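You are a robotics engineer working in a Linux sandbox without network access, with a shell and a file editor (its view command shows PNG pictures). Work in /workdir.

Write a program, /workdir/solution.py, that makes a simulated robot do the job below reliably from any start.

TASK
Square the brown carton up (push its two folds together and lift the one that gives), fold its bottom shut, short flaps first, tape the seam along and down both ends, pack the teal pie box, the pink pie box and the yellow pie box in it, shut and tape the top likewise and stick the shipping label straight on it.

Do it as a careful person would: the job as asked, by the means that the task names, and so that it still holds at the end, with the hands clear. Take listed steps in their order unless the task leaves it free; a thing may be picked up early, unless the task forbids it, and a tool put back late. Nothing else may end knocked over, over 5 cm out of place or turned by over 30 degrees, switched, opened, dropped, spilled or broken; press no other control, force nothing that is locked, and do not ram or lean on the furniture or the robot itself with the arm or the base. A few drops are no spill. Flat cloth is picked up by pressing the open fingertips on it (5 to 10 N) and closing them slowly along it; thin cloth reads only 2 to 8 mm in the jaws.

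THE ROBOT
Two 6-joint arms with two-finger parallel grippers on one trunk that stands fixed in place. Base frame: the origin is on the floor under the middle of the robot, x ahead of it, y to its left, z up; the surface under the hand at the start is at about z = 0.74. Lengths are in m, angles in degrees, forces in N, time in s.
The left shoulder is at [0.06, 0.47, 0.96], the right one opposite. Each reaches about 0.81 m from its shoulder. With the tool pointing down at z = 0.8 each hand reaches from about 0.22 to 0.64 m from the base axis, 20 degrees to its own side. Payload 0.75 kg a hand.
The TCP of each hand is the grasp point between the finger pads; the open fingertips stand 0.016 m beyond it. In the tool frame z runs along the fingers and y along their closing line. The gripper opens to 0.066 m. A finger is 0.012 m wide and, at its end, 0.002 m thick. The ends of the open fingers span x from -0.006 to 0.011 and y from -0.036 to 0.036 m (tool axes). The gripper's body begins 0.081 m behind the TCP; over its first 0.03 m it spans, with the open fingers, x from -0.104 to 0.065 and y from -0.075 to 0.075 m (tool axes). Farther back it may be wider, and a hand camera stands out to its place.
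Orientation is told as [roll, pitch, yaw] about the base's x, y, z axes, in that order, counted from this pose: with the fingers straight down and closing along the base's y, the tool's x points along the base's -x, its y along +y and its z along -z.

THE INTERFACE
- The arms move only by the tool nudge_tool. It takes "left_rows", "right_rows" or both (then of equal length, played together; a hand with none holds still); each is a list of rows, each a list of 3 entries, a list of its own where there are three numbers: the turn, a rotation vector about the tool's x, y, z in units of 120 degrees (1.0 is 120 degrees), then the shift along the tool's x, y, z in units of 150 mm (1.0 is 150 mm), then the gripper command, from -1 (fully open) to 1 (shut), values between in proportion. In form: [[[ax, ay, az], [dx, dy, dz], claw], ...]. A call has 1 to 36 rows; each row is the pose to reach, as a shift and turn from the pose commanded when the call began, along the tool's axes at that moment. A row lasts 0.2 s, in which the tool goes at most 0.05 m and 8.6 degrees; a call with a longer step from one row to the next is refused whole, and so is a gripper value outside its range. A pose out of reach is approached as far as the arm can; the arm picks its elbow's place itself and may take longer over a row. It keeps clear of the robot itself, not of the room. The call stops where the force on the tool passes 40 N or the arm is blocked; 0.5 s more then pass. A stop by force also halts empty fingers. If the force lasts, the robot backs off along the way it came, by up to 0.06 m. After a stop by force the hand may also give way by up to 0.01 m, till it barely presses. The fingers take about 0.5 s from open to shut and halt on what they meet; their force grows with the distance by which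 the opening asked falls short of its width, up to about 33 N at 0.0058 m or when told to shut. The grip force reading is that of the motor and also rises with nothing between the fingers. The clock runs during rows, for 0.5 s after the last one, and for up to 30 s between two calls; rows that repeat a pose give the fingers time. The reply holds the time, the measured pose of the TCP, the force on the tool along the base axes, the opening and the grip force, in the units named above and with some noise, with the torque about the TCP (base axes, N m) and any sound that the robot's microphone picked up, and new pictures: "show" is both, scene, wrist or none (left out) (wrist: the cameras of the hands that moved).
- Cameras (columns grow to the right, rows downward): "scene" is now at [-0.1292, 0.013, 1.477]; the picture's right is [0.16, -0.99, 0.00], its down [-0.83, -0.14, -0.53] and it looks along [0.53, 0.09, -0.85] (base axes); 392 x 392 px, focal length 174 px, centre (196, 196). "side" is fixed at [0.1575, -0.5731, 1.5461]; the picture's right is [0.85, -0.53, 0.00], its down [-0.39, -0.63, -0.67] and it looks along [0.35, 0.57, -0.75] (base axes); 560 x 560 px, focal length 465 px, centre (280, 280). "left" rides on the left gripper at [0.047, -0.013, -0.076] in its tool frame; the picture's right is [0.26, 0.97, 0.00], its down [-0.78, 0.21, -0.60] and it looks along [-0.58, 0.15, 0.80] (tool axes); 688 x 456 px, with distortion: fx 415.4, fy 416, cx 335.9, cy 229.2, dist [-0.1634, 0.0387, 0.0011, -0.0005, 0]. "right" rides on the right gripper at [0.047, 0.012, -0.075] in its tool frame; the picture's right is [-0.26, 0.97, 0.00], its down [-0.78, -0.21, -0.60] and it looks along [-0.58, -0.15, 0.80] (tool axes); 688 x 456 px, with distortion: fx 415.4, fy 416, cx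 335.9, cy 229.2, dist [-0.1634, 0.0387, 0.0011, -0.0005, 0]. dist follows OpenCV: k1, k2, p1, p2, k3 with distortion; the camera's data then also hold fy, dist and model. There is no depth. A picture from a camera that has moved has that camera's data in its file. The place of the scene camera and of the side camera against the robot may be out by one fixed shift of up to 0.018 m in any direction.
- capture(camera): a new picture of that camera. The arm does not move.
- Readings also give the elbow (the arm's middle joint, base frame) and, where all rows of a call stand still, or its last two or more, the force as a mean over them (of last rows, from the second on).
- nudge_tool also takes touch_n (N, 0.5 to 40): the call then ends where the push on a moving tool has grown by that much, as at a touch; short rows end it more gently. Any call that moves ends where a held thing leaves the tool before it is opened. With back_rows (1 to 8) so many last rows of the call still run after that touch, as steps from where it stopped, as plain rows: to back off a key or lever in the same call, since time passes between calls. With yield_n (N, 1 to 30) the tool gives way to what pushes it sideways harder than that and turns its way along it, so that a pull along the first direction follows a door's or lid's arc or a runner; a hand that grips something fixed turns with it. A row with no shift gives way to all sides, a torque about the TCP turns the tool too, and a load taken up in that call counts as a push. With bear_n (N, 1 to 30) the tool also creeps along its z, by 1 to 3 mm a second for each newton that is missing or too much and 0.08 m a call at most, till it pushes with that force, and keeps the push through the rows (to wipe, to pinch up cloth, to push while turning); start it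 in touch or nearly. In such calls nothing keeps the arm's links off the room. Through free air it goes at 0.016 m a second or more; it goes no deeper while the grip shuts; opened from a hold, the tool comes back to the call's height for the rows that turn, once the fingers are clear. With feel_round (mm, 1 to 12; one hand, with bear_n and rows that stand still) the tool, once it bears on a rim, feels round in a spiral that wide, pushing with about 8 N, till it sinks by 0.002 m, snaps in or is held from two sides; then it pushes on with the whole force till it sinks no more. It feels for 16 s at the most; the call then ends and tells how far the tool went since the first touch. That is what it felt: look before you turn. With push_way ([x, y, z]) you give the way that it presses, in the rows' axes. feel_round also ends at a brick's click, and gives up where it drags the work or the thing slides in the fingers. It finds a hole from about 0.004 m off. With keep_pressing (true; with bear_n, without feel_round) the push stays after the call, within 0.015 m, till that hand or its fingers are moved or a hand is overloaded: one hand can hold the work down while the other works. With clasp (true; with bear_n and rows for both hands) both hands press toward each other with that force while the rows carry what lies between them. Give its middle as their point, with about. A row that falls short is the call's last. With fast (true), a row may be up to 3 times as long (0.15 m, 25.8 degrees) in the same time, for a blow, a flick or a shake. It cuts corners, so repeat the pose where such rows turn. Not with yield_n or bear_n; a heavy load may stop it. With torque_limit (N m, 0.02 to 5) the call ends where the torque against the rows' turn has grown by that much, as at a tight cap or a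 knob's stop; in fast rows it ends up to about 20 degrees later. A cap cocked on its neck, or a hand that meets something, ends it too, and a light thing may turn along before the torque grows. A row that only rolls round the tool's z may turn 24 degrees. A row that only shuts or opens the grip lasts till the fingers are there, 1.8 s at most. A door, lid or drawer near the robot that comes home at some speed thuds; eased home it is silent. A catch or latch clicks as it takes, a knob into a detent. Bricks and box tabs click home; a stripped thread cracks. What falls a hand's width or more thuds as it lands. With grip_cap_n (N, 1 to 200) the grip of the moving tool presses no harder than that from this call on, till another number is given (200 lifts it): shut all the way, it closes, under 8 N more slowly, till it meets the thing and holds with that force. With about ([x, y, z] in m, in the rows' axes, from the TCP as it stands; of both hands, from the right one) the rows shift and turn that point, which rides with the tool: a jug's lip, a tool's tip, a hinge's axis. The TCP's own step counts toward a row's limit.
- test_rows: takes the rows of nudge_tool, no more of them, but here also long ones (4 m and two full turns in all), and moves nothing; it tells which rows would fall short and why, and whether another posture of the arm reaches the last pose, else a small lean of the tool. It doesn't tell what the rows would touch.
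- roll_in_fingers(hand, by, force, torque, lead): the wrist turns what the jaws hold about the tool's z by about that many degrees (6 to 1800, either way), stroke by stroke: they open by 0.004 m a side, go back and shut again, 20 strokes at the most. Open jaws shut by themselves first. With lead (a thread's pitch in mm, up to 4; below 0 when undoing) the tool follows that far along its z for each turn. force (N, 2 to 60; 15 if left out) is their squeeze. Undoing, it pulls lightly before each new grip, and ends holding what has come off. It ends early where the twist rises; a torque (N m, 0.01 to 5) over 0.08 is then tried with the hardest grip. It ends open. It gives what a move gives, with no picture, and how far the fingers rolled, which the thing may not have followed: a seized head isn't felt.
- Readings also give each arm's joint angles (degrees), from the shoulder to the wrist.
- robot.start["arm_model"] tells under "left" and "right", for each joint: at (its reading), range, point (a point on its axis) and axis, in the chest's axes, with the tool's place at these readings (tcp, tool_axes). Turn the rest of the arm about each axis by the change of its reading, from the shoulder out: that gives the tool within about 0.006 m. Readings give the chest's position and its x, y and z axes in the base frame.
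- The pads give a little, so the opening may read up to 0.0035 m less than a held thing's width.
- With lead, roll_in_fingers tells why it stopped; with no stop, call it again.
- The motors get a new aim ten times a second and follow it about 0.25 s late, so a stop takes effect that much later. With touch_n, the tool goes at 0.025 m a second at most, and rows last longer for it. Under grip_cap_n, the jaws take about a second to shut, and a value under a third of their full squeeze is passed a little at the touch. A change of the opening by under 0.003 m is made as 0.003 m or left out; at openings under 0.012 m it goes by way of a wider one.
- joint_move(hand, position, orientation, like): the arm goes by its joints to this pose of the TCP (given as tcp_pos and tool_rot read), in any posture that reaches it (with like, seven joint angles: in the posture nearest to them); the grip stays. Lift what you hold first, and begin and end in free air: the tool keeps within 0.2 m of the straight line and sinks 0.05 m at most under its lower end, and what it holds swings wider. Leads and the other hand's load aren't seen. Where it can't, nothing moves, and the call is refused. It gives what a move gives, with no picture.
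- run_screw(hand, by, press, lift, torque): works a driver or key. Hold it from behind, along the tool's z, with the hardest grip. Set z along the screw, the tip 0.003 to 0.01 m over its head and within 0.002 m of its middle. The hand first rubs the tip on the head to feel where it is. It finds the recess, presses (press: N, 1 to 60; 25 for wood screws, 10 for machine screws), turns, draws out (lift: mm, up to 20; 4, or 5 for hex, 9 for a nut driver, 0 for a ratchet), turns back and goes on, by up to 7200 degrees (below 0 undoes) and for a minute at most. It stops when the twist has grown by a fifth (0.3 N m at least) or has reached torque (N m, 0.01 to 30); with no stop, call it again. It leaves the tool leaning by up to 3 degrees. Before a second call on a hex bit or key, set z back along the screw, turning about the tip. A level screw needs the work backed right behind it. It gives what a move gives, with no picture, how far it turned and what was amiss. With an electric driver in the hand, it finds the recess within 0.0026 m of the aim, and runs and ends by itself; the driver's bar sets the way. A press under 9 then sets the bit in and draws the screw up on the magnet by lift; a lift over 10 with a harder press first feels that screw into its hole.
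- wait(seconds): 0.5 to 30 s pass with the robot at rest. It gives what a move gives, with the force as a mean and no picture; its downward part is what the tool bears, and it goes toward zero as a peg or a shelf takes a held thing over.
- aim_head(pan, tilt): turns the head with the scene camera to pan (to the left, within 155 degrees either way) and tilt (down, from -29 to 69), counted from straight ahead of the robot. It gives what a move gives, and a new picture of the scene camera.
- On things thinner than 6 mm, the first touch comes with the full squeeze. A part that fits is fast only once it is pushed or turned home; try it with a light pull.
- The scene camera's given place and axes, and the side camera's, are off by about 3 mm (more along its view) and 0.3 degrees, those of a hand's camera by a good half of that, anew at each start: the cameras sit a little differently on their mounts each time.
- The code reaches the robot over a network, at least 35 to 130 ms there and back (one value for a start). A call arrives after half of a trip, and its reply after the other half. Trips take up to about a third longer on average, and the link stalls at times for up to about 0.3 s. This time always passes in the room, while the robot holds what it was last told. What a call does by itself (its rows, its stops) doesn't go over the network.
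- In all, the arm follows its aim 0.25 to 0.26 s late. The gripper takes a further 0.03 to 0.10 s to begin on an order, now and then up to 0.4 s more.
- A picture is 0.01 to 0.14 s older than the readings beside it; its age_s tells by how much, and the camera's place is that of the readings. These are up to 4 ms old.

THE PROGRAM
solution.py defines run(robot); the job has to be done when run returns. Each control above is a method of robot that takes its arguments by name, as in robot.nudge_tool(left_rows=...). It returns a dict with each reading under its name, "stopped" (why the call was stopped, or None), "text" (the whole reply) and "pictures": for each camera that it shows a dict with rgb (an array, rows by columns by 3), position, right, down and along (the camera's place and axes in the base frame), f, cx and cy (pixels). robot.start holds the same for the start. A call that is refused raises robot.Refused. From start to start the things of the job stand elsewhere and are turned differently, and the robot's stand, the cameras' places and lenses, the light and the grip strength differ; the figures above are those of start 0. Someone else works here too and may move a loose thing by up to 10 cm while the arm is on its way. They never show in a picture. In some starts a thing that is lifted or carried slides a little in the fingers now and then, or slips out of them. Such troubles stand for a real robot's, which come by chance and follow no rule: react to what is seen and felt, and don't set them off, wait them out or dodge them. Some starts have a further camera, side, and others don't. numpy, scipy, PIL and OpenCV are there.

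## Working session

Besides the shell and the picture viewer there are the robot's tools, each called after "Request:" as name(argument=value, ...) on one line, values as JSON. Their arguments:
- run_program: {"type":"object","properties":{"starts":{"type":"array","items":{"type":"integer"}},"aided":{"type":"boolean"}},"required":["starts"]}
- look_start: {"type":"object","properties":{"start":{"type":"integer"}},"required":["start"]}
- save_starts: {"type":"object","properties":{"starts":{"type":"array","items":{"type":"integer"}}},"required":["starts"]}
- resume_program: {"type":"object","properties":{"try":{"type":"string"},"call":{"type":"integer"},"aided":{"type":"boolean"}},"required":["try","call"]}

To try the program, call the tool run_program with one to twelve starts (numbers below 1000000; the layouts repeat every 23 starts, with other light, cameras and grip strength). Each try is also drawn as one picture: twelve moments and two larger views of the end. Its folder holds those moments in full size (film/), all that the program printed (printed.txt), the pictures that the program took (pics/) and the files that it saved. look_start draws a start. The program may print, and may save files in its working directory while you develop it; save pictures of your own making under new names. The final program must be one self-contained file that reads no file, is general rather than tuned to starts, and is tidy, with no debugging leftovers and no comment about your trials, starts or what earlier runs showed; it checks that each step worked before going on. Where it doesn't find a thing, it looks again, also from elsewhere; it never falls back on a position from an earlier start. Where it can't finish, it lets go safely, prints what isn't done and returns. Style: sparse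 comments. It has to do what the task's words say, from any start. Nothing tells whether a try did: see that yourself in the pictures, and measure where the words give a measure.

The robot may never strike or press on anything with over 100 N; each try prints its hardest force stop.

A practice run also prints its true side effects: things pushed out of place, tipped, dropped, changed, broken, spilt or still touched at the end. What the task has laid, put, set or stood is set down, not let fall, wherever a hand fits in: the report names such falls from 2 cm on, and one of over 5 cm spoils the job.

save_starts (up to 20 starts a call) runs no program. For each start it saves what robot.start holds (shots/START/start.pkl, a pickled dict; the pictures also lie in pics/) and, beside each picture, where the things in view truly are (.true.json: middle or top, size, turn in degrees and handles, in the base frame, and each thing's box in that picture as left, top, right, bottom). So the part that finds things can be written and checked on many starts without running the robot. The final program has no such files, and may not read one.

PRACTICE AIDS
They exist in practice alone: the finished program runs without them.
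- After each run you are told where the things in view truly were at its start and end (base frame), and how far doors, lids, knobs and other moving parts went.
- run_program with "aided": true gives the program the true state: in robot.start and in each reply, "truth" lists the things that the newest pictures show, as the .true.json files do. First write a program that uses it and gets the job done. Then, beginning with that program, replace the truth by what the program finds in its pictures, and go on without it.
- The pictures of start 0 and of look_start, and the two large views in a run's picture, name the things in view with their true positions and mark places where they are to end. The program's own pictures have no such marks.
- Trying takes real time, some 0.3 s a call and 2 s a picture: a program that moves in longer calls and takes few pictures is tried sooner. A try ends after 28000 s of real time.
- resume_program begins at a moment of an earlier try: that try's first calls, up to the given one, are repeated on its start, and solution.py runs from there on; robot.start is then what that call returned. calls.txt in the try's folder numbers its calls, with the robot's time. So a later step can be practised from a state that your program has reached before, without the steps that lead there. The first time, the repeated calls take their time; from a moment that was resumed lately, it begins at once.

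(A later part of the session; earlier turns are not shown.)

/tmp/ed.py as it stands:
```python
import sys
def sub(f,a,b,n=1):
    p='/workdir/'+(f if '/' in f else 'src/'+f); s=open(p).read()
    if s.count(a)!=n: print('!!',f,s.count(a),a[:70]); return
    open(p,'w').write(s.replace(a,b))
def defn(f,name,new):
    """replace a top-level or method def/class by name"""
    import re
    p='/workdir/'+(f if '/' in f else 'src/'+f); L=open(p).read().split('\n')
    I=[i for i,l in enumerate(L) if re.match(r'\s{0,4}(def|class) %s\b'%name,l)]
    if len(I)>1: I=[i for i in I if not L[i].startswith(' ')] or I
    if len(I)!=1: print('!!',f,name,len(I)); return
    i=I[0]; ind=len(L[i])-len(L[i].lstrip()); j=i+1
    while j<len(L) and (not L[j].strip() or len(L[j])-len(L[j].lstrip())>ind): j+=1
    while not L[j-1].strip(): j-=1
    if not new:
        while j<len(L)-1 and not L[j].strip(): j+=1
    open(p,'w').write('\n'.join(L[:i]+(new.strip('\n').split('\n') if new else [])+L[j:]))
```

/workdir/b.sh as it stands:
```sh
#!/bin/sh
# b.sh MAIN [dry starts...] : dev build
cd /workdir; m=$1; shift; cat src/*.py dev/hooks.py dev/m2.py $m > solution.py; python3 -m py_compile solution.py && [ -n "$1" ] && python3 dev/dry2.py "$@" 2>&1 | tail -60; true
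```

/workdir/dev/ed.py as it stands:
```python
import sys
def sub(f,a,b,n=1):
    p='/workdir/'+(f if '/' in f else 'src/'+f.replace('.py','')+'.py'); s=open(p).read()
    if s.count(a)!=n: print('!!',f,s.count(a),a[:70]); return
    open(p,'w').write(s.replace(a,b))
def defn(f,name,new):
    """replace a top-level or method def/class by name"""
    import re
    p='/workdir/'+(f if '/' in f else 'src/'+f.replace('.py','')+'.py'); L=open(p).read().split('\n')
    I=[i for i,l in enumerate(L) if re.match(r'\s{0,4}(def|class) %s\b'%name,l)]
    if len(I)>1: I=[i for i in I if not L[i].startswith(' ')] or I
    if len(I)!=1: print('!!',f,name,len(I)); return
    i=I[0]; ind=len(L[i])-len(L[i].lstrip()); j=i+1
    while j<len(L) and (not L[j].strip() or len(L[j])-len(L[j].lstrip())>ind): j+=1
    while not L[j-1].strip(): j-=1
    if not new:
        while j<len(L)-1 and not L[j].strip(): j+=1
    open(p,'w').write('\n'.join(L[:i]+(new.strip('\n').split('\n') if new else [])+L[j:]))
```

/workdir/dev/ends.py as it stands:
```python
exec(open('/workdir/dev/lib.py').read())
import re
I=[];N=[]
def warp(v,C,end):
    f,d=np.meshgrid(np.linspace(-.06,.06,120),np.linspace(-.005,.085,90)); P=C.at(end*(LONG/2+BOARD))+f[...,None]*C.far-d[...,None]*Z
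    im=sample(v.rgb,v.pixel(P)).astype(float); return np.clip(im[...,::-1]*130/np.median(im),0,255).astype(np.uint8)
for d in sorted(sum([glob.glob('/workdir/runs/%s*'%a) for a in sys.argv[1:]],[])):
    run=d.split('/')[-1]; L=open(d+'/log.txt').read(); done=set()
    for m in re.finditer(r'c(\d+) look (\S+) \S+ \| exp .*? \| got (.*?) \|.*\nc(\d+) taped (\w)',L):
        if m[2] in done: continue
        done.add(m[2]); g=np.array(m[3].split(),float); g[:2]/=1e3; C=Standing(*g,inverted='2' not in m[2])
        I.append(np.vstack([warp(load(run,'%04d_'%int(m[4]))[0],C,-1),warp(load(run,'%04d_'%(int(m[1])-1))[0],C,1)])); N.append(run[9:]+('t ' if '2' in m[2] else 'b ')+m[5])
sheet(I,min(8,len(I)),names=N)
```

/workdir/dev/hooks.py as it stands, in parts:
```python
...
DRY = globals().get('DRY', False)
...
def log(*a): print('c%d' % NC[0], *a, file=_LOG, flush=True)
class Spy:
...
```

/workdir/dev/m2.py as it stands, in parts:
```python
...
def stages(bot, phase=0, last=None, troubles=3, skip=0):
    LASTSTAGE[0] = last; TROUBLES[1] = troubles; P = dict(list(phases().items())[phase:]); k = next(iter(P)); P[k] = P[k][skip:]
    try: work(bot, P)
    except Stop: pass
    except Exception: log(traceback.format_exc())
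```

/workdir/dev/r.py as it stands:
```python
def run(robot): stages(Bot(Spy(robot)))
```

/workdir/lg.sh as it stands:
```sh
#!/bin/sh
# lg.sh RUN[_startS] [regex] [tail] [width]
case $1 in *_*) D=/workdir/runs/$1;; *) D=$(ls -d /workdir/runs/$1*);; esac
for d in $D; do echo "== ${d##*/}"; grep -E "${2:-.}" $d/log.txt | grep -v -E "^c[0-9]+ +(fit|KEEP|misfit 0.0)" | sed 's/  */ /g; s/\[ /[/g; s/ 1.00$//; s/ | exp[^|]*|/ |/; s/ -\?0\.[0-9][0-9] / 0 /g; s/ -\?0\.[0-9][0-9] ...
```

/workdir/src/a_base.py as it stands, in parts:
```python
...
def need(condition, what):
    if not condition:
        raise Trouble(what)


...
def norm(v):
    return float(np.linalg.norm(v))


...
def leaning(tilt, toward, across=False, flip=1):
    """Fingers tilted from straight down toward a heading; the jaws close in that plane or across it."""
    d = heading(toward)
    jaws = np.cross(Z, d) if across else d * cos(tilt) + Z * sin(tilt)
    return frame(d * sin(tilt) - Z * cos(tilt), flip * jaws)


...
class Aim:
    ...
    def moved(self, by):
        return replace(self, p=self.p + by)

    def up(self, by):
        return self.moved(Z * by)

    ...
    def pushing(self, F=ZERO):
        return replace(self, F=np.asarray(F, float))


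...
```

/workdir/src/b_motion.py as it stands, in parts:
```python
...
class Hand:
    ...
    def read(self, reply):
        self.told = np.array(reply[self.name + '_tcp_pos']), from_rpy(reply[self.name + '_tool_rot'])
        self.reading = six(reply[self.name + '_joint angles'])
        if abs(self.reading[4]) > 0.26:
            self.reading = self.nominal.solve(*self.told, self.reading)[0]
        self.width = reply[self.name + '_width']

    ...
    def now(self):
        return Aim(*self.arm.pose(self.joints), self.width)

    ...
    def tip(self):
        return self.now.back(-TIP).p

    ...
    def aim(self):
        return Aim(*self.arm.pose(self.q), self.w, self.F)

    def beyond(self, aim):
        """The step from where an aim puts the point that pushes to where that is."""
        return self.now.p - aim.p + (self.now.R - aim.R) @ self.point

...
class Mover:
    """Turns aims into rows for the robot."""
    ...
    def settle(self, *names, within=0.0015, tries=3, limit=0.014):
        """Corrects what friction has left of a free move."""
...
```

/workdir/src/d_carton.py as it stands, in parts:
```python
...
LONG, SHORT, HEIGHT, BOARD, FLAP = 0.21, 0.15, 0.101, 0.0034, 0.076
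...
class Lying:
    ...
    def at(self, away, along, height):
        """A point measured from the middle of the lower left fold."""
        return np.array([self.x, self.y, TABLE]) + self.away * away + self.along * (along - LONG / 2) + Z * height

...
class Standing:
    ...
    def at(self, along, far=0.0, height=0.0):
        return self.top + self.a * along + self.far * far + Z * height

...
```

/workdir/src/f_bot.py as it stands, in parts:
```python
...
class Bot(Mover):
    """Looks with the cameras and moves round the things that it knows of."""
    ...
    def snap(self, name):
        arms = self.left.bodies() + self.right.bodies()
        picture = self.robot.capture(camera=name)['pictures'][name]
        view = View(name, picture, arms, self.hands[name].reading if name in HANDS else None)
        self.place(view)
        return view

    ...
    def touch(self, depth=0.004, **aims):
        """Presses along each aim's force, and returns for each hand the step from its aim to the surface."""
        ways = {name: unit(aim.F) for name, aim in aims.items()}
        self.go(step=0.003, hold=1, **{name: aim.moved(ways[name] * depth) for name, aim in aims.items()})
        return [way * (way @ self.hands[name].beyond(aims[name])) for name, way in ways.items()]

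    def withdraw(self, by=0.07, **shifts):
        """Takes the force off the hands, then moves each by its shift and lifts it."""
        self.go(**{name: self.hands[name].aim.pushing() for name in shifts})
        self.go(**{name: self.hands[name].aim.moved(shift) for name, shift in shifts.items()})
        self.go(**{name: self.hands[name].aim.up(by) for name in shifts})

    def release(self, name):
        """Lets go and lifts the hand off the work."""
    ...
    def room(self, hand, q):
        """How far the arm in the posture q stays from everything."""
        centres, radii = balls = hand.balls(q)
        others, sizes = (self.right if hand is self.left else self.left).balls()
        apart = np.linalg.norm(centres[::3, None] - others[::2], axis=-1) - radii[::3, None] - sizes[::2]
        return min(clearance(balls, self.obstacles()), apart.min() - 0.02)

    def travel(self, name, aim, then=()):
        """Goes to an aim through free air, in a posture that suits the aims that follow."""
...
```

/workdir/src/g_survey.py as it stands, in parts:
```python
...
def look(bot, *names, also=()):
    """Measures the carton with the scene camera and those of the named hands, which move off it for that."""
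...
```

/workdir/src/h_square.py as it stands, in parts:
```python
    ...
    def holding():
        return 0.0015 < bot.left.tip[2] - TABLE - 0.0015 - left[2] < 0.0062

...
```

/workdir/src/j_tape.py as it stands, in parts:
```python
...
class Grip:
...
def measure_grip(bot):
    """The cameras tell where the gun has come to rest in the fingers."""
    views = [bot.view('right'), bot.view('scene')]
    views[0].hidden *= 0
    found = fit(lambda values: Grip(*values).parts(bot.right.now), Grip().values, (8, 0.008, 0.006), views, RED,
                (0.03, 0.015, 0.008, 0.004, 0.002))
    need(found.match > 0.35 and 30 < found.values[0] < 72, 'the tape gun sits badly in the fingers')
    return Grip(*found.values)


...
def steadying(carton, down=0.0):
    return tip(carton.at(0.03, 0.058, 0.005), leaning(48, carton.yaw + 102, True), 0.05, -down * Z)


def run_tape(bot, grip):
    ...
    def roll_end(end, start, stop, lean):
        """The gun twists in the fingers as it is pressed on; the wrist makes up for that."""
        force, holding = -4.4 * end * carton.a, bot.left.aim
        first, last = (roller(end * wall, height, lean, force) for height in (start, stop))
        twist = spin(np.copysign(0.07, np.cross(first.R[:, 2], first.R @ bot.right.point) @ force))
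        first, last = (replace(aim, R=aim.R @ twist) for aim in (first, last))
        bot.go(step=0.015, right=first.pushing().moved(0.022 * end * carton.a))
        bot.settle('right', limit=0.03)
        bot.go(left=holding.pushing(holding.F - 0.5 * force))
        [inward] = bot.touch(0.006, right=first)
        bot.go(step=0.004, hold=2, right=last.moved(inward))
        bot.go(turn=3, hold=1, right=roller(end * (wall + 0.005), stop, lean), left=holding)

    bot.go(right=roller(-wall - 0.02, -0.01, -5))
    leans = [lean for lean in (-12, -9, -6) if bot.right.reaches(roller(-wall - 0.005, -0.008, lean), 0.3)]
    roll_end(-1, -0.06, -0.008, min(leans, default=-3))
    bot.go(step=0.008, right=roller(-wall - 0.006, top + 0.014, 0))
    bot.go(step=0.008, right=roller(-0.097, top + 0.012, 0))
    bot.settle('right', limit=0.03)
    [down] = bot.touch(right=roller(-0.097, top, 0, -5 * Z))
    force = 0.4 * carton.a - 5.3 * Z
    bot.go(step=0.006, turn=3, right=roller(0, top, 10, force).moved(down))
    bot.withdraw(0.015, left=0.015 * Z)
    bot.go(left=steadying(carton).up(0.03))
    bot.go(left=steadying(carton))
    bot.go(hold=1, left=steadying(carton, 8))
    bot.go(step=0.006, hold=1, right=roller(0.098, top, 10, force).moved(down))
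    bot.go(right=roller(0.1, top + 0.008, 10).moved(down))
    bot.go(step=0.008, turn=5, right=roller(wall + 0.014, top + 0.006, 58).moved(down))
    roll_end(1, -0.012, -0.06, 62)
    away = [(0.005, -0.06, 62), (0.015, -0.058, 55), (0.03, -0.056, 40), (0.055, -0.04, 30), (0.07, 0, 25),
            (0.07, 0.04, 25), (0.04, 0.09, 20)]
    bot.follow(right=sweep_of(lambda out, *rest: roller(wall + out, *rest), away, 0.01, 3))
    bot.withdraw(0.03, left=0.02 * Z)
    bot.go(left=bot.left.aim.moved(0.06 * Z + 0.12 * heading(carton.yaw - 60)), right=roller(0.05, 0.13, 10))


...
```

View /tmp/m.png

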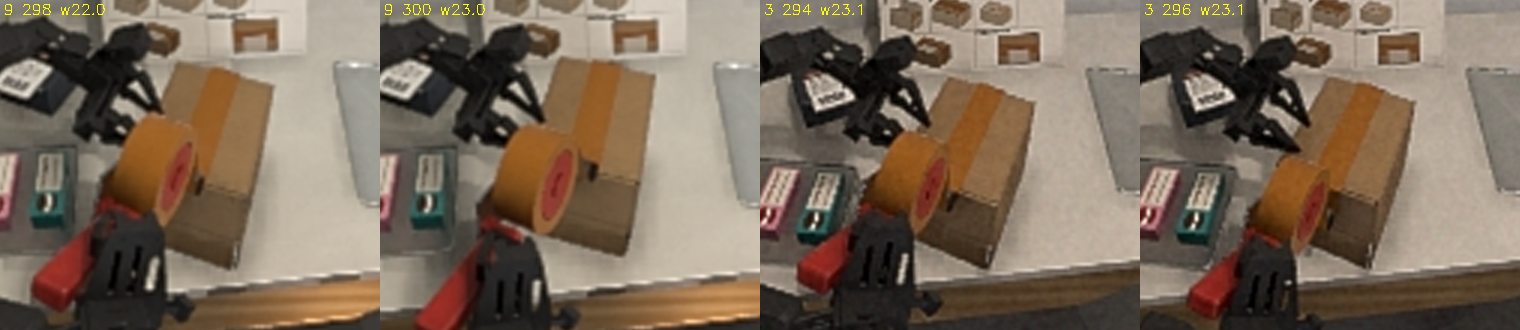

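```bash
cd /workdir
grep -n "^def near_sweep" -A8 src/i_fold.py | cut -d- -f2-; python3 - <<'E'
exec(open('/workdir/dev/ed.py').read())
sub('j_tape','''        bot.go(left=holding.pushing(holding.F - 0.5 * force))
        [inward] = bot.touch(0.006, right=first)
''','''        bot.go(step=0.004, hold=1, right=first.pushing(0.3 * force), left=holding.pushing(holding.F - 0.5 * force))
        first = first.up(-bot.right.beyond(first)[2])
        [inward] = bot.touch(0.006, right=first)
''')
sub('j_tape','roll_end(1, -0.012, -0.06, 62)','roll_end(1, -0.016, -0.06, 62)')
sub('j_tape','steadying(carton, 8)','steadying(carton, 10)')
E
cat > dev/t.py <<'E'
_go = Mover.go
def go(s, *a, **k):
    _go(s, *a, **k); h = s.right
    if h.weight > 4 and 'right' in k and norm(h.F[:2]) > 1 and not DRY:
        s.snap('scene'); pickle.dump((h.now.p, h.now.R, h.aim.p, h.aim.R, h.width, s.carton.values), open('v/%04d.now' % NC[0], 'wb'))
Mover.go = go
_st = shut_and_tape
def shut_and_tape(bot):
    with suppress(Trouble): _st(bot)
    V = {'now10': lambda c: (steadying(c), 10),
         'pad': lambda c: (tip(c.at(0.03, 0.045, 0.002), leaning(35, c.yaw + 115), 0.06, y=0.03), 9),
         'flip': lambda c: (tip(c.at(0.03, 0.05, 0.004), leaning(33, c.yaw + 110, True, -1), 0.05), 9),
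         'steep': lambda c: (tip(c.at(0.06, 0.04, 0.003), leaning(22, c.yaw + 140, True), 0.05), 9),
         'seam': lambda c: (tip(c.at(0.04, 0.0, 0.004), leaning(36, c.yaw + 160, True), 0.06), 9)}
    for name, f in V.items():
        try:
            c = bot.carton; hold, down = f(c)
            bot.travel('left', hold.up(0.03)); bot.go(step=0.01, left=hold); bot.go(hold=1, left=hold.pushing(-down * Z))
            push = tip(c.at(LONG / 2 + BOARD + 0.002, 0, -0.025), leaning(25, c.yaw + 180), 0)
            bot.travel('right', push.moved(0.02 * c.a + 0.05 * Z)); bot.go(right=push.moved(0.015 * c.a)); bot.settle('right')
            [z] = bot.touch(right=push.pushing(-1.5 * c.a)); out = []; l0 = bot.left.tip
            for F in (3, 4, 5, 6, 7, 8):
                a = push.moved(z).pushing(-F * c.a)
                bot.go(hold=2, right=a.moved(-0.001 * F * c.a), left=hold.pushing(-down * Z + 0.6 * F * c.a))
                d = -bot.right.beyond(a) @ c.a; out.append('%d:%.0f/%.0f' % (F, d * 1e3, (l0 - bot.left.tip) @ c.a * 1e3))
                if d > 0.007: break
            log('RAMP', name, ' '.join(out))
            bot.withdraw(0.07, right=0.02 * c.a, left=0.01 * Z); look(bot, 'right')
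        except Trouble as e:
            log('RAMP', name, e); bot.release('left'); bot.release('right')
    raise Stop
def run(robot): stages(Bot(Spy(robot)), troubles=1)
E
export OMP_NUM_THREADS=1; ./b.sh dev/t.py 9
```

```text
164:def near_sweep(carton, angle, gap=0.0, force=0.0):
    """One finger of the left hand on the near flap; once that is shut, the other one rests on the far flap."""
    w = 0.034
    edge, normal = flap_axes(-carton.far, angle)
    spot = carton.at(0.05, w / 2 - SHORT / 2, 0.004) + edge * (SHORT - w) / 2 + normal * (BOARD + gap)
    return tip(spot, leaning(45, carton.yaw + 180, True, -1), w, -normal * force)


def hold_flaps(bot):
9 c390 T/look:1275 lelbow 30 arms -30 rlim6 49 | T/hold_flap:1719 lelbow 25 | hold_flap:1720 lelbow 31 | take_gun:1838 r:gun -11 | T/shut_and_:2512 l:carton 7 | T/shut_and_:2514 arms -31 | shut_and_:2514 arms -20 | shut_and_:2515 arms -23 | shut_and_:2518 arms -30 | shut_and_:2522 arms -30
```

```bash
cd /workdir && export OMP_NUM_THREADS=1; sed -i 's/leaning(25, c.yaw + 180), 0)/leaning(40, c.yaw + 215, False, 1), 0)/' dev/t.py; ./b.sh dev/t.py 9;  sed -i 's/215, False, 1)/215, False, -1)/' dev/t.py; ./b.sh dev/t.py 9; grep RAMP /tmp/dry*/log.txt 2>/dev/null | tail -5; grep -n "log.txt" dev/*.py | head -3
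```

```text
9 c413 T/look:1275 lelbow 30 rlim5 -113 arms -11 | T/hold_flap:1719 lelbow 25 | hold_flap:1720 lelbow 31 | take_gun:1838 r:gun -11 | T/shut_and_:2514 arms -16 | T/shut_and_:2512 l:carton 7 | shut_and_:2514 arms -14 | shut_and_:2515 arms 2 | shut_and_:2518 arms 2 | shut_and_:2522 arms 2
9 c389 T/look:1275 lelbow 30 arms -5 rlim5 -113 | T/hold_flap:1719 lelbow 25 | hold_flap:1720 lelbow 31 | take_gun:1838 r:gun -11 | T/shut_and_:2512 l:carton 7 | T/shut_and_:2514 arms -24 | shut_and_:2514 arms -12 | shut_and_:2515 arms -2 | shut_and_:2518 arms -2 | shut_and_:2522 arms -2
/tmp/dry9/log.txt:c303 RAMP now10 3:3/0 4:4/0 5:5/0 6:6/0 7:7/0
/tmp/dry9/log.txt:c322 RAMP pad 3:3/-0 4:4/-0 5:5/-0 6:6/-0 7:7/-0
/tmp/dry9/log.txt:c343 RAMP flip 3:3/0 4:4/0 5:5/0 6:6/0 7:7/0
/tmp/dry9/log.txt:c362 RAMP steep 3:3/0 4:4/0 5:5/0 6:6/0 7:7/0
/tmp/dry9/log.txt:c381 RAMP seam 3:3/0 4:4/0 5:5/-0 6:6/0 7:7/0
dev/bench.py:7:        L=open('/workdir/runs/%s/log.txt'%run).read(); b=state(run,'calibrate'); al=None
dev/bot2.py:2:LOG = open('log.txt', 'w')
dev/bot3.py:2:LOG = open('log.txt', 'w')
```

```bash
cd /workdir && export OMP_NUM_THREADS=1; sed -i 's/215, False, -1)/215, False, 1)/; s/in V.items():/in list(V.items())[:3]:/; s/look(bot, .right.)$/look(bot, *HANDS)/' dev/t.py; ./b.sh dev/t.py 9 4
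```

```text
9 c374 T/look:1275 lelbow 30 rlim5 -404 relbow 20 | T/hold_flap:1719 lelbow 25 | hold_flap:1720 lelbow 31 | take_gun:1838 r:gun -11
4 c372 T/calibrati:1129 relbow 24 | calibrati:1130 relbow 24 | T/calibrati:1133 relbow 28 | lift_fold:1433 r:gun 4 | lift_fold:1434 r:gun 1 | lift_fold:1435 r:gun 1 | lift_fold:1441 r:gun 2 | T/look:1275 lelbow 30 rlim5 -403 relbow 20 | T/hold_flap:1719 lelbow 25 | hold_flap:1720 lelbow 31 | take_gun:1838 r:gun -11
```

```bash
cd /workdir && sed -n '/^class Bot/,/def touch/p' src/f_bot.py; sed -n '/def release/,$p' src/f_bot.py; sed -n 1262,1290p solution.py
```

```text
class Bot(Mover):
    """Looks with the cameras and moves round the things that it knows of."""

    def __init__(self, robot):
        super().__init__(robot)
        self.head, self.white = np.zeros(6), {}
        self.edge = self.carton = self.before = self.gun = self.gun_home = self.label = None
        self.pies, self.packed = {}, []
        self.things = {'robot': [box((-0.5, 0.16), (-0.7, 0.7), (0, 0.825))],
                       'table': [box((0.18, 1.2), (-1, 1), (0, TABLE))],
                       'leaflet': [box((0.72, 1.2), (-0.45, 0.05), (0, 1.0))],
                       'unknown': [box((0.18, 1.2), (-1, 1), (0, 0.82))]}

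    def snap(self, name):
        arms = self.left.bodies() + self.right.bodies()
        picture = self.robot.capture(camera=name)['pictures'][name]
        view = View(name, picture, arms, self.hands[name].reading if name in HANDS else None)
        self.place(view)
        return view

    def place(self, view):
        hand = self.hands.get(view.name)
        view.place(hand.mount if hand else self.head, hand)

    def view(self, name):
        view = self.snap(name)
        view.balance(self.white[name])
        if name == 'scene':
            view.hidden[view.silhouette([box((self.edge, self.edge), (-1, 1), (TABLE - 0.25, TABLE))]) > 0] = 1
        return view

    def face(self, name, target, distance, turn=0, tilt=-20):
        """Points a hand's camera at the target, from as steeply above it as the hand can get."""
        hand = self.hands[name]
        for aim in (hand.viewing(target, turn, t, 0, distance) for t in range(tilt, 60, 6)):
            if hand.reaches(aim, 0.2) and self.room(hand, hand.posture(aim)) > 0.03:
                return self.travel(name, aim)
        raise Trouble('the %s hand cannot get a view' % name)

    def touch(self, depth=0.004, **aims):
    def release(self, name):
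        """Lets go and lifts the hand off the work."""
        hand = self.hands[name]
        hand.carry()
        if self.room(hand, hand.q) < 0.03 or hand.F.any():
            free = hand.now.opened(min(0.066, max(hand.w, hand.width + 0.012)))
            for aim in (free, free.back(0.05), free.back(0.05).up(0.08)):
                with suppress(Trouble):
                    self.go(step=0.015, hold=1, **{name: aim})

    def obstacles(self, *but):
        blocks = [corners for name, thing in self.things.items() if name not in but for corners in thing]
        return blocks + (self.carton.parts() if self.carton and 'carton' not in but else [])

    def room(self, hand, q):
        """How far the arm in the posture q stays from everything."""
        centres, radii = balls = hand.balls(q)
        others, sizes = (self.right if hand is self.left else self.left).balls()
        apart = np.linalg.norm(centres[::3, None] - others[::2], axis=-1) - radii[::3, None] - sizes[::2]
        return min(clearance(balls, self.obstacles()), apart.min() - 0.02)

    def travel(self, name, aim, then=()):
        """Goes to an aim through free air, in a posture that suits the aims that follow."""
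        hand = self.hands[name]
        goal = hand.posture(aim, then)
        need(hand.arm.solve(aim.p, aim.R, goal)[1] > -1, 'the %s hand cannot reach its place' % name)

        def raised(q, by):
            p, R = hand.arm.pose(q)
            inward = unit((hand.arm.shoulder - p) * [1, 1, 0])
            options = [hand.arm.solve(p + by * (Z + share * inward), R, q)[0] for share in (0.4, 0.6, 0.8, 1)]
            return max(options, key=lambda q: min(q[2], 0.7))

        def margin(route):
            legs = zip([hand.q] + route, route)
            return min(self.room(hand, q) for a, b in legs for q in np.linspace(a, b, 2 + int(abs(b - a).max() / 0.1)))

        enough = min(0.03, self.room(hand, hand.q), self.room(hand, goal)) - 0.004
        routes = [[goal]]
        for by in (0.06, 0.12, 0.2):
            first, last = raised(hand.q, by), raised(goal, by)
            routes += [[first, goal], [last, goal], [first, last, goal]]
        routes.append([first, hand.posture(AWAY[name]), last, goal])
        for q in next((route for route in routes if margin(route) > enough), None) or max(routes, key=margin):
            self.swing(hand, q, aim.w if q is goal else None)
        if hand.lost or abs(hand.q - hand.joints).max() > 0.04:
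            self.jump(hand, goal)
        if aim.w is not None and aim.w != hand.w:
            self.grip(name, aim.w, 1)


    score, carton = refit(views, guess)
    for _ in range(2):
        if isinstance(carton, Standing) and score > 0:
            other = scan_flaps(views, carton, guess.flaps)
            if abs(np.subtract(other.flaps, carton.flaps)).max() < 4:
                return score, other
            score, carton = refit(views, other)
    return score, carton


def look(bot, *names, also=()):
    """Measures the carton with the scene camera and those of the named hands, which move off it for that."""
    for name in sorted(names, key=lambda name: norm(bot.hands[name].tip - bot.carton.centre)):
        bot.face(name, bot.carton.centre, 0.42, -21 if name == 'left' else 32, 5)
    views = [bot.view(name) for name in ('scene', *names)]
    results = [recognise(views, bot.carton)]
    if results[0][0] < 0.6:
        votes = evidence(views[0], BROWN)
        for guess in [bot.carton, *bot.carton.variants(), *also]:
            places = [(guess.x, guess.y, guess.yaw + by) for by in range(-45, 46, 9)]
            place = search(views[0], votes, lambda values: guess.like(*values).parts(), places, 0.15, 0.008)[1]
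            results.append(recognise(views, guess.like(*place)))
    score, carton = max(results, key=lambda result: result[0])
    need(score > 0.3, 'the carton was not recognised')
    bot.carton, bot.before = carton, views[0]
    return views


def shifted(before, after, parts):
```

```bash
cd /workdir && export OMP_NUM_THREADS=1; python3 - <<'E'
exec(open('/workdir/dev/ed.py').read())
sub('f_bot',"""            return max(options, key=lambda q: min(q[2], 0.7))""","""            return max((v for v in options if hand.arm.room(v)[3:].min() > 0), key=lambda v: min(v[2], 0.7), default=q)""")
E
sed -i 's/leaning(40, c.yaw + 215, False, 1)/leaning(25, c.yaw + 180)/' dev/t.py; ./b.sh dev/t.py 9 4
```

```text
9 c362 T/look:1275 lelbow 30 | T/hold_flap:1719 lelbow 25 | hold_flap:1720 lelbow 31 | take_gun:1838 r:gun -11 | T/shut_and_:2514 arms 12 | shut_and_:2514 arms 7 | shut_and_:2515 arms 12 | shut_and_:2518 arms 7 | shut_and_:2522 arms 7
4 c360 T/calibrati:1129 relbow 24 | calibrati:1130 relbow 24 | T/calibrati:1133 relbow 28 | lift_fold:1433 r:gun 4 | lift_fold:1434 r:gun 1 | lift_fold:1435 r:gun 1 | lift_fold:1441 r:gun 2 | T/look:1275 lelbow 30 | T/hold_flap:1719 lelbow 25 | hold_flap:1720 lelbow 31 | take_gun:1838 r:gun -11 | T/shut_and_:2514 arms 12 | shut_and_:2514 arms 7 | shut_and_:2515 arms 12 | shut_and_:2518 arms 7 | shut_and_:2522 arms 7
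```

Request:
run_program(starts=[9,7], aided=true)

```text
start 9: the program ran to its end; ended at 715 s after 413 calls; force stops 0; side effects: none; picture: runs/084_start9/film.png
truly, at the start (base frame, m): brown carton middle [0.429, -0.1, 0.742], turned -103.0 degrees; pie box middle [0.448, 0.114, 0.762], turned -2.0 degrees; brown carton inside top [0.386, -0.09, 0.818], turned -103.0 degrees; pie box middle [0.451, 0.194, 0.762], turned -2.0 degrees; pie box middle [0.453, 0.274, 0.762], turned -2.0 degrees; shipping label middle [0.67, 0.162, 0.815], turned -119.0 degrees; brown carton front bottom flap middle [0.343, -0.08, 0.742], turned to 0.0 degrees (shut 90.0, open 0.0); brown carton left bottom flap middle [0.353, -0.052, 0.748], turned to 0.0 degrees (shut 90.0, open 0.0); order tray middle [0.451, 0.194, 0.745], turned -92.0 degrees; brown carton back bottom flap middle [0.309, -0.226, 0.751], turned to 0.0 degrees (shut 90.0, open 0.0); brown carton left wall middle [0.436, -0.071, 0.748], turned to 2.0 degrees (shut 90.0, open 0.0); brown carton back wall middle [0.395, -0.246, 0.751], turned to 178.0 degrees (shut 90.0, open 0.0); brown carton left top flap middle [0.519, -0.09, 0.748], turned to 0.0 degrees (shut 90.0, open 0.0); brown carton front top flap middle [0.516, -0.12, 0.742], turned to 0.0 degrees (shut 90.0, open 0.0); brown carton back top flap middle [0.482, -0.266, 0.751], turned to 0.0 degrees (shut 90.0, open 0.0); label feeder middle [0.692, 0.149, 0.777], turned -119.0 degrees
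truly, at the end (base frame, m): brown carton middle [0.472, -0.196, 0.866], turned -4.0 degrees; pie box middle [0.448, 0.114, 0.762], turned -2.0 degrees; brown carton inside top [0.477, -0.12, 0.911], turned -4.0 degrees; pie box middle [0.451, 0.194, 0.762], turned -2.0 degrees; pie box middle [0.453, 0.274, 0.762], turned -2.0 degrees; shipping label middle [0.67, 0.162, 0.815], turned -119.0 degrees; brown carton back bottom flap middle [0.485, -0.081, 0.917], turned to 90.3 degrees (shut 90.0, open 0.0); brown carton front bottom flap middle [0.474, -0.158, 0.917], turned to 90.1 degrees (shut 90.0, open 0.0); brown carton left bottom flap middle [0.411, -0.117, 0.913], turned to 90.0 degrees (shut 90.0, open 0.0); brown carton back wall middle [0.488, -0.043, 0.866], turned to 92.5 degrees (shut 90.0, open 0.0); brown carton left wall middle [0.373, -0.113, 0.866], turned to 87.5 degrees (shut 90.0, open 0.0); brown carton right bottom flap middle [0.548, -0.123, 0.913], turned to 90.0 degrees (shut 90.0, open 0.0); brown carton back top flap middle [0.488, -0.043, 0.778], turned to -0.4 degrees (shut 90.0, open 0.0); brown carton right wall middle [0.586, -0.127, 0.866], turned to 87.5 degrees (shut 90.0, open 0.0); brown carton left top flap middle [0.373, -0.113, 0.782], turned to 0.0 degrees (shut 90.0, open 0.0); brown carton front top flap middle [0.472, -0.195, 0.778], turned to 1.8 degrees (shut 90.0, open 0.0)
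truly, parts that move: brown carton front bottom flap turns from 90 (shut) to 0 (open) degrees: 0 at the start, -0.8 to 90.3 on the way, 90.1 at the end; brown carton left bottom flap turns from 90 (shut) to 0 (open) degrees: 0 at the start, -0.4 to 125.9 on the way, 90 at the end; brown carton back bottom flap turns from 90 (shut) to 0 (open) degrees: 0 at the start, -1.6 to 90.3 on the way, 90.3 at the end; brown carton left wall turns from 90 (shut) to 0 (open) degrees: 2 at the start, 2 to 124.4 on the way, 87.5 at the end; brown carton back wall turns from 90 (shut) to 0 (open) degrees: 178 at the start, 55.6 to 178 on the way, 92.5 at the end; brown carton left top flap turns from 90 (shut) to 0 (open) degrees: 0 at the start, 0 to 0 on the way, 0 at the end; brown carton front top flap turns from 90 (shut) to 0 (open) degrees: 0 at the start, -6.4 to 4.4 on the way, 1.8 at the end; brown carton back top flap turns from 90 (shut) to 0 (open) degrees: 0 at the start, -2.9 to 4.1 on the way, -0.4 at the end

start 7: the program ran to its end; ended at 673 s after 401 calls; force stops 0; side effects: none; picture: runs/084_start7/film.png
truly, at the start (base frame, m): brown carton middle [0.441, -0.059, 0.742], turned -82.0 degrees; pie box middle [0.406, 0.134, 0.762], turned -4.0 degrees; brown carton inside top [0.397, -0.065, 0.818], turned -82.0 degrees; pie box middle [0.412, 0.213, 0.762], turned -4.0 degrees; pie box middle [0.418, 0.293, 0.762], turned -4.0 degrees; shipping label middle [0.645, 0.194, 0.815], turned -70.0 degrees; order tray middle [0.412, 0.213, 0.745], turned -94.0 degrees; brown carton left bottom flap middle [0.353, -0.041, 0.748], turned to 0.0 degrees (shut 90.0, open 0.0); brown carton front bottom flap middle [0.353, -0.072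, 0.742], turned to 0.0 degrees (shut 90.0, open 0.0); brown carton left wall middle [0.437, -0.029, 0.748], turned to 2.0 degrees (shut 90.0, open 0.0); brown carton left top flap middle [0.521, -0.017, 0.748], turned to 0.0 degrees (shut 90.0, open 0.0); brown carton back bottom flap middle [0.375, -0.22, 0.751], turned to 0.0 degrees (shut 90.0, open 0.0); brown carton front top flap middle [0.529, -0.046, 0.742], turned to 0.0 degrees (shut 90.0, open 0.0); brown carton back wall middle [0.463, -0.208, 0.751], turned to 178.0 degrees (shut 90.0, open 0.0); brown carton right bottom flap middle [0.383, -0.249, 0.744], turned to -0.0 degrees (shut 90.0, open 0.0); brown carton right wall middle [0.467, -0.238, 0.744], turned to 2.0 degrees (shut 90.0, open 0.0)
truly, at the end (base frame, m): brown carton middle [0.427, -0.192, 0.866], turned -14.0 degrees; pie box middle [0.406, 0.134, 0.762], turned -4.0 degrees; brown carton inside top [0.445, -0.118, 0.911], turned -14.0 degrees; pie box middle [0.412, 0.213, 0.762], turned -4.0 degrees; pie box middle [0.418, 0.293, 0.762], turned -4.0 degrees; shipping label middle [0.645, 0.194, 0.815], turned -70.0 degrees; brown carton front bottom flap middle [0.436, -0.155, 0.917], turned to 90.1 degrees (shut 90.0, open 0.0); brown carton left bottom flap middle [0.381, -0.104, 0.913], turned to 90.0 degrees (shut 90.0, open 0.0); brown carton back bottom flap middle [0.461, -0.082, 0.917], turned to 90.3 degrees (shut 90.0, open 0.0); brown carton back wall middle [0.47, -0.045, 0.866], turned to 92.5 degrees (shut 90.0, open 0.0); brown carton left wall middle [0.344, -0.093, 0.866], turned to 87.5 degrees (shut 90.0, open 0.0); brown carton right bottom flap middle [0.515, -0.134, 0.913], turned to 90.0 degrees (shut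 90.0, open 0.0); brown carton right wall middle [0.552, -0.144, 0.866], turned to 87.5 degrees (shut 90.0, open 0.0); brown carton left top flap middle [0.344, -0.093, 0.782], turned to 0.0 degrees (shut 90.0, open 0.0); brown carton back top flap middle [0.469, -0.046, 0.778], turned to 2.0 degrees (shut 90.0, open 0.0); brown carton front top flap middle [0.427, -0.192, 0.778], turned to 0.5 degrees (shut 90.0, open 0.0)
truly, parts that move: brown carton left bottom flap turns from 90 (shut) to 0 (open) degrees: 0 at the start, 0 to 124.5 on the way, 90 at the end; brown carton front bottom flap turns from 90 (shut) to 0 (open) degrees: 0 at the start, -1.3 to 90.3 on the way, 90.1 at the end; brown carton left wall turns from 90 (shut) to 0 (open) degrees: 2 at the start, 2 to 124 on the way, 87.5 at the end; brown carton left top flap turns from 90 (shut) to 0 (open) degrees: 0 at the start, 0 to 0 on the way, 0 at the end; brown carton back bottom flap turns from 90 (shut) to 0 (open) degrees: 0 at the start, -1.6 to 90.3 on the way, 90.3 at the end; brown carton front top flap turns from 90 (shut) to 0 (open) degrees: 0 at the start, -3.9 to 3.4 on the way, 0.5 at the end; brown carton back wall turns from 90 (shut) to 0 (open) degrees: 178 at the start, 56 to 178 on the way, 92.5 at the end; brown carton right bottom flap turns from 90 (shut) to 0 (open) degrees: -0 at the start, -0 to 105.7 on the way, 90 at the end
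```

```bash
cd /workdir && ./lg.sh 084 "RAMP|FIT rs|TROUBLE|Error|touch .'r|taped" 14 110; python3 dev/gun.py 084 | cut -c1-110; python3 dev/roller.py 084 -5 1; python3 dev/ends.py 084
```

```text
== 084_start7
c268 FIT rs [53.0488 -0.1926 -0.0028] sd [0.4382 0.0009 0.0007] m0.58 n 68 0.1s
c275 touch {'r': 9.5}
c284 touch {'r': -1.6}
c300 touch {'r': 15.0}
c321 taped True
c332 touch {'r': 0.6}
c335 RAMP now10 3:0/-1 4:1/-3 5:22/-3
c358 touch {'r': -0.7}
c362 RAMP pad 3:0/-0 4:0/-0 5:6/3 6:12/5
c385 touch {'r': -0.6}
c388 RAMP flip 3:0/-0 4:0/-0 5:7/3
== 084_start9
c270 FIT rs [55.8846 -0.1899 -0.0008] sd [0.3866 0.0012 0.0005] m0.44 n 53 0.1s
c280 touch {'r': 10.9}
c289 touch {'r': -3.8}
c305 touch {'r': 16.2}
c326 taped True
c337 touch {'r': -1.1}
c340 RAMP now10 3:0/-2 4:0/-3 5:20/-6
c362 touch {'r': -2.4}
c367 RAMP pad 3:-0/0 4:0/0 5:6/2 6:6/3 7:22/8
c394 touch {'r': 0.0}
c400 RAMP flip 3:-0/-0 4:0/-0 5:1/1 6:3/1 7:6/3 8:16/5
7 273 true ctr [-200.   -0.   77.] -rigid [1. 0. 3.] yaw -4 rigid -5 tilt 90 91 foot -75 | C [ 6. -4.] -0
7 275 true ctr [-190.    5.   72.] -rigid [-2.  0.  2.] yaw -9 rigid -6 tilt 91 91 foot -77 | C [ 6. -4.] -0
7 277 true ctr [-185.    2.  124.] -rigid [-5.  0.  3.] yaw 29 rigid 4 tilt 88 89 foot -24 | C [ 6. -4.] -0
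7 298 true ctr [224.  -3. 110.] -rigid [-3. -6. -2.] yaw 1 rigid 2 tilt 89 90 foot -2 | C [ 5. -1.] -0
7 300 true ctr [205.  -1.  88.] -rigid [-2. -6. -7.] yaw -1 rigid 1 tilt 89 90 foot -33 | C [-5. -1.] 3
7 302 true ctr [202.  -4.  56.] -rigid [-2. -7. -8.] yaw -1 rigid 1 tilt 91 90 foot -68 | C [-5. -1.] 3
9 278 true ctr [-201.   -5.   68.] -rigid [ 1. -1. -1.] yaw 2 rigid -1 tilt 89 89 foot -84 | C [0. 2.] -0
9 280 true ctr [-190.   -1.   65.] -rigid [-4. -2. -2.] yaw 10 rigid 2 tilt 88 89 foot -84 | C [0. 2.] -0
9 282 true ctr [-188.   -3.  118.] -rigid [-4. -1. -1.] yaw 13 rigid 4 tilt 88 89 foot -31 | C [0. 2.] -0
9 303 true ctr [220.   4. 101.] -rigid [-5.  2. -6.] yaw 2 rigid 2 tilt 90 90 foot -16 | C [0. 5.] -0
9 305 true ctr [200.   6.  93.] -rigid [-5.  2. -8.] yaw -0 rigid 0 tilt 90 90 foot -28 | C [-14.   6.] 3
9 307 true ctr [198.   6.  57.] -rigid [-4.  2. -7.] yaw 1 rigid 1 tilt 90 90 foot -65 | C [-16.   6.] 4
7 b T p53 -5: 135,2,1 w21.8 | -4: 136,-3,-9 w21.8 | -3: 121,7,5 w21.8 | -1: 100,9,-11 w23.4 | 1: 99,8,-44 w23.8
9 b T p56 -5: 135,4,1 w21.8 | -4: 137,-4,-9 w21.8 | -3: 119,6,-0 w22.1 | -1: 100,8,-7 w23.0 | 1: 96,8,-42 w23.0
```

View /tmp/m.png

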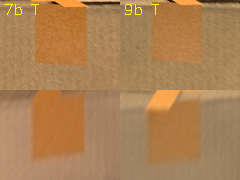

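```bash
cd /workdir
export OMP_NUM_THREADS=1; python3 - <<'E'
exec(open('/workdir/dev/ed.py').read())
sub('j_tape','''        bot.go(step=0.015, right=first.pushing().moved(0.022 * end * carton.a))
''','''        low = first.up(-0.008)
        bot.go(step=0.015, right=low.pushing().moved(0.022 * end * carton.a))
''')
sub('j_tape','right=first.pushing(0.3 * force)','right=low.pushing(0.3 * force)')
sub('j_tape','''        first = first.up(-bot.right.beyond(first)[2])
        [inward] = bot.touch(0.006, right=first)
''','''        [inward] = bot.touch(right=low.up(-bot.right.beyond(first)[2]))
''')
sub('j_tape','roll_end(1, -0.016, -0.06, 62)','roll_end(1, -0.014, -0.06, 62)')
sub('j_tape','roll_end(-1, -0.06, -0.008','roll_end(-1, -0.054, -0.008')
sub('j_tape',"need(found.match > 0.35 and 30 < found.values[0] < 72, 'the tape gun sits badly in the fingers')","pitch, _, over = found.values\n    need(found.match > 0.35 and 40 < pitch < 62 and abs(over) < 0.01, 'the tape gun sits badly in the fingers')")
E
./b.sh dev/r.py 11 12 21
```

```text
The carton is packed, taped and labelled.
11 c649 T/look:1275 lelbow 30 | T/hold_flap:1719 lelbow 25 | hold_flap:1720 lelbow 31 | take_gun:1838 r:gun -11 | take_pie:2109 l:teal -16 l:pink -16 l:yellow -16 | take_gun:1838b r:gun -11 | take_labe:2229 l:feeder -6 | take_labe:2231 l:feeder -2 | T/press_lab:2244 relbow 32
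The carton is packed, taped and labelled.
12 c641 T/calibrati:1129 lelbow 24 | calibrati:1130 lelbow 24 | T/look:1275 lelbow 30 | T/hold_flap:1719 lelbow 25 | hold_flap:1720 lelbow 31 | take_gun:1838 r:gun -11 | take_pie:2109 l:teal -16 l:pink -16 l:yellow -16 | take_gun:1838b r:gun -11 | take_labe:2229 l:feeder -6 | take_labe:2231 l:feeder -2 | T/press_lab:2244 relbow 32
The carton is packed, taped and labelled.
21 c647 T/look:1275 lelbow 30 | T/hold_flap:1719 lelbow 25 | hold_flap:1720 lelbow 31 | take_gun:1838 r:gun -11 | take_pie:2109 l:teal -16 l:pink -16 l:yellow -16 | take_gun:1838b r:gun -11 | take_labe:2229 l:feeder -6 | take_labe:2231 l:feeder -2 | T/press_lab:2244 relbow 32
```

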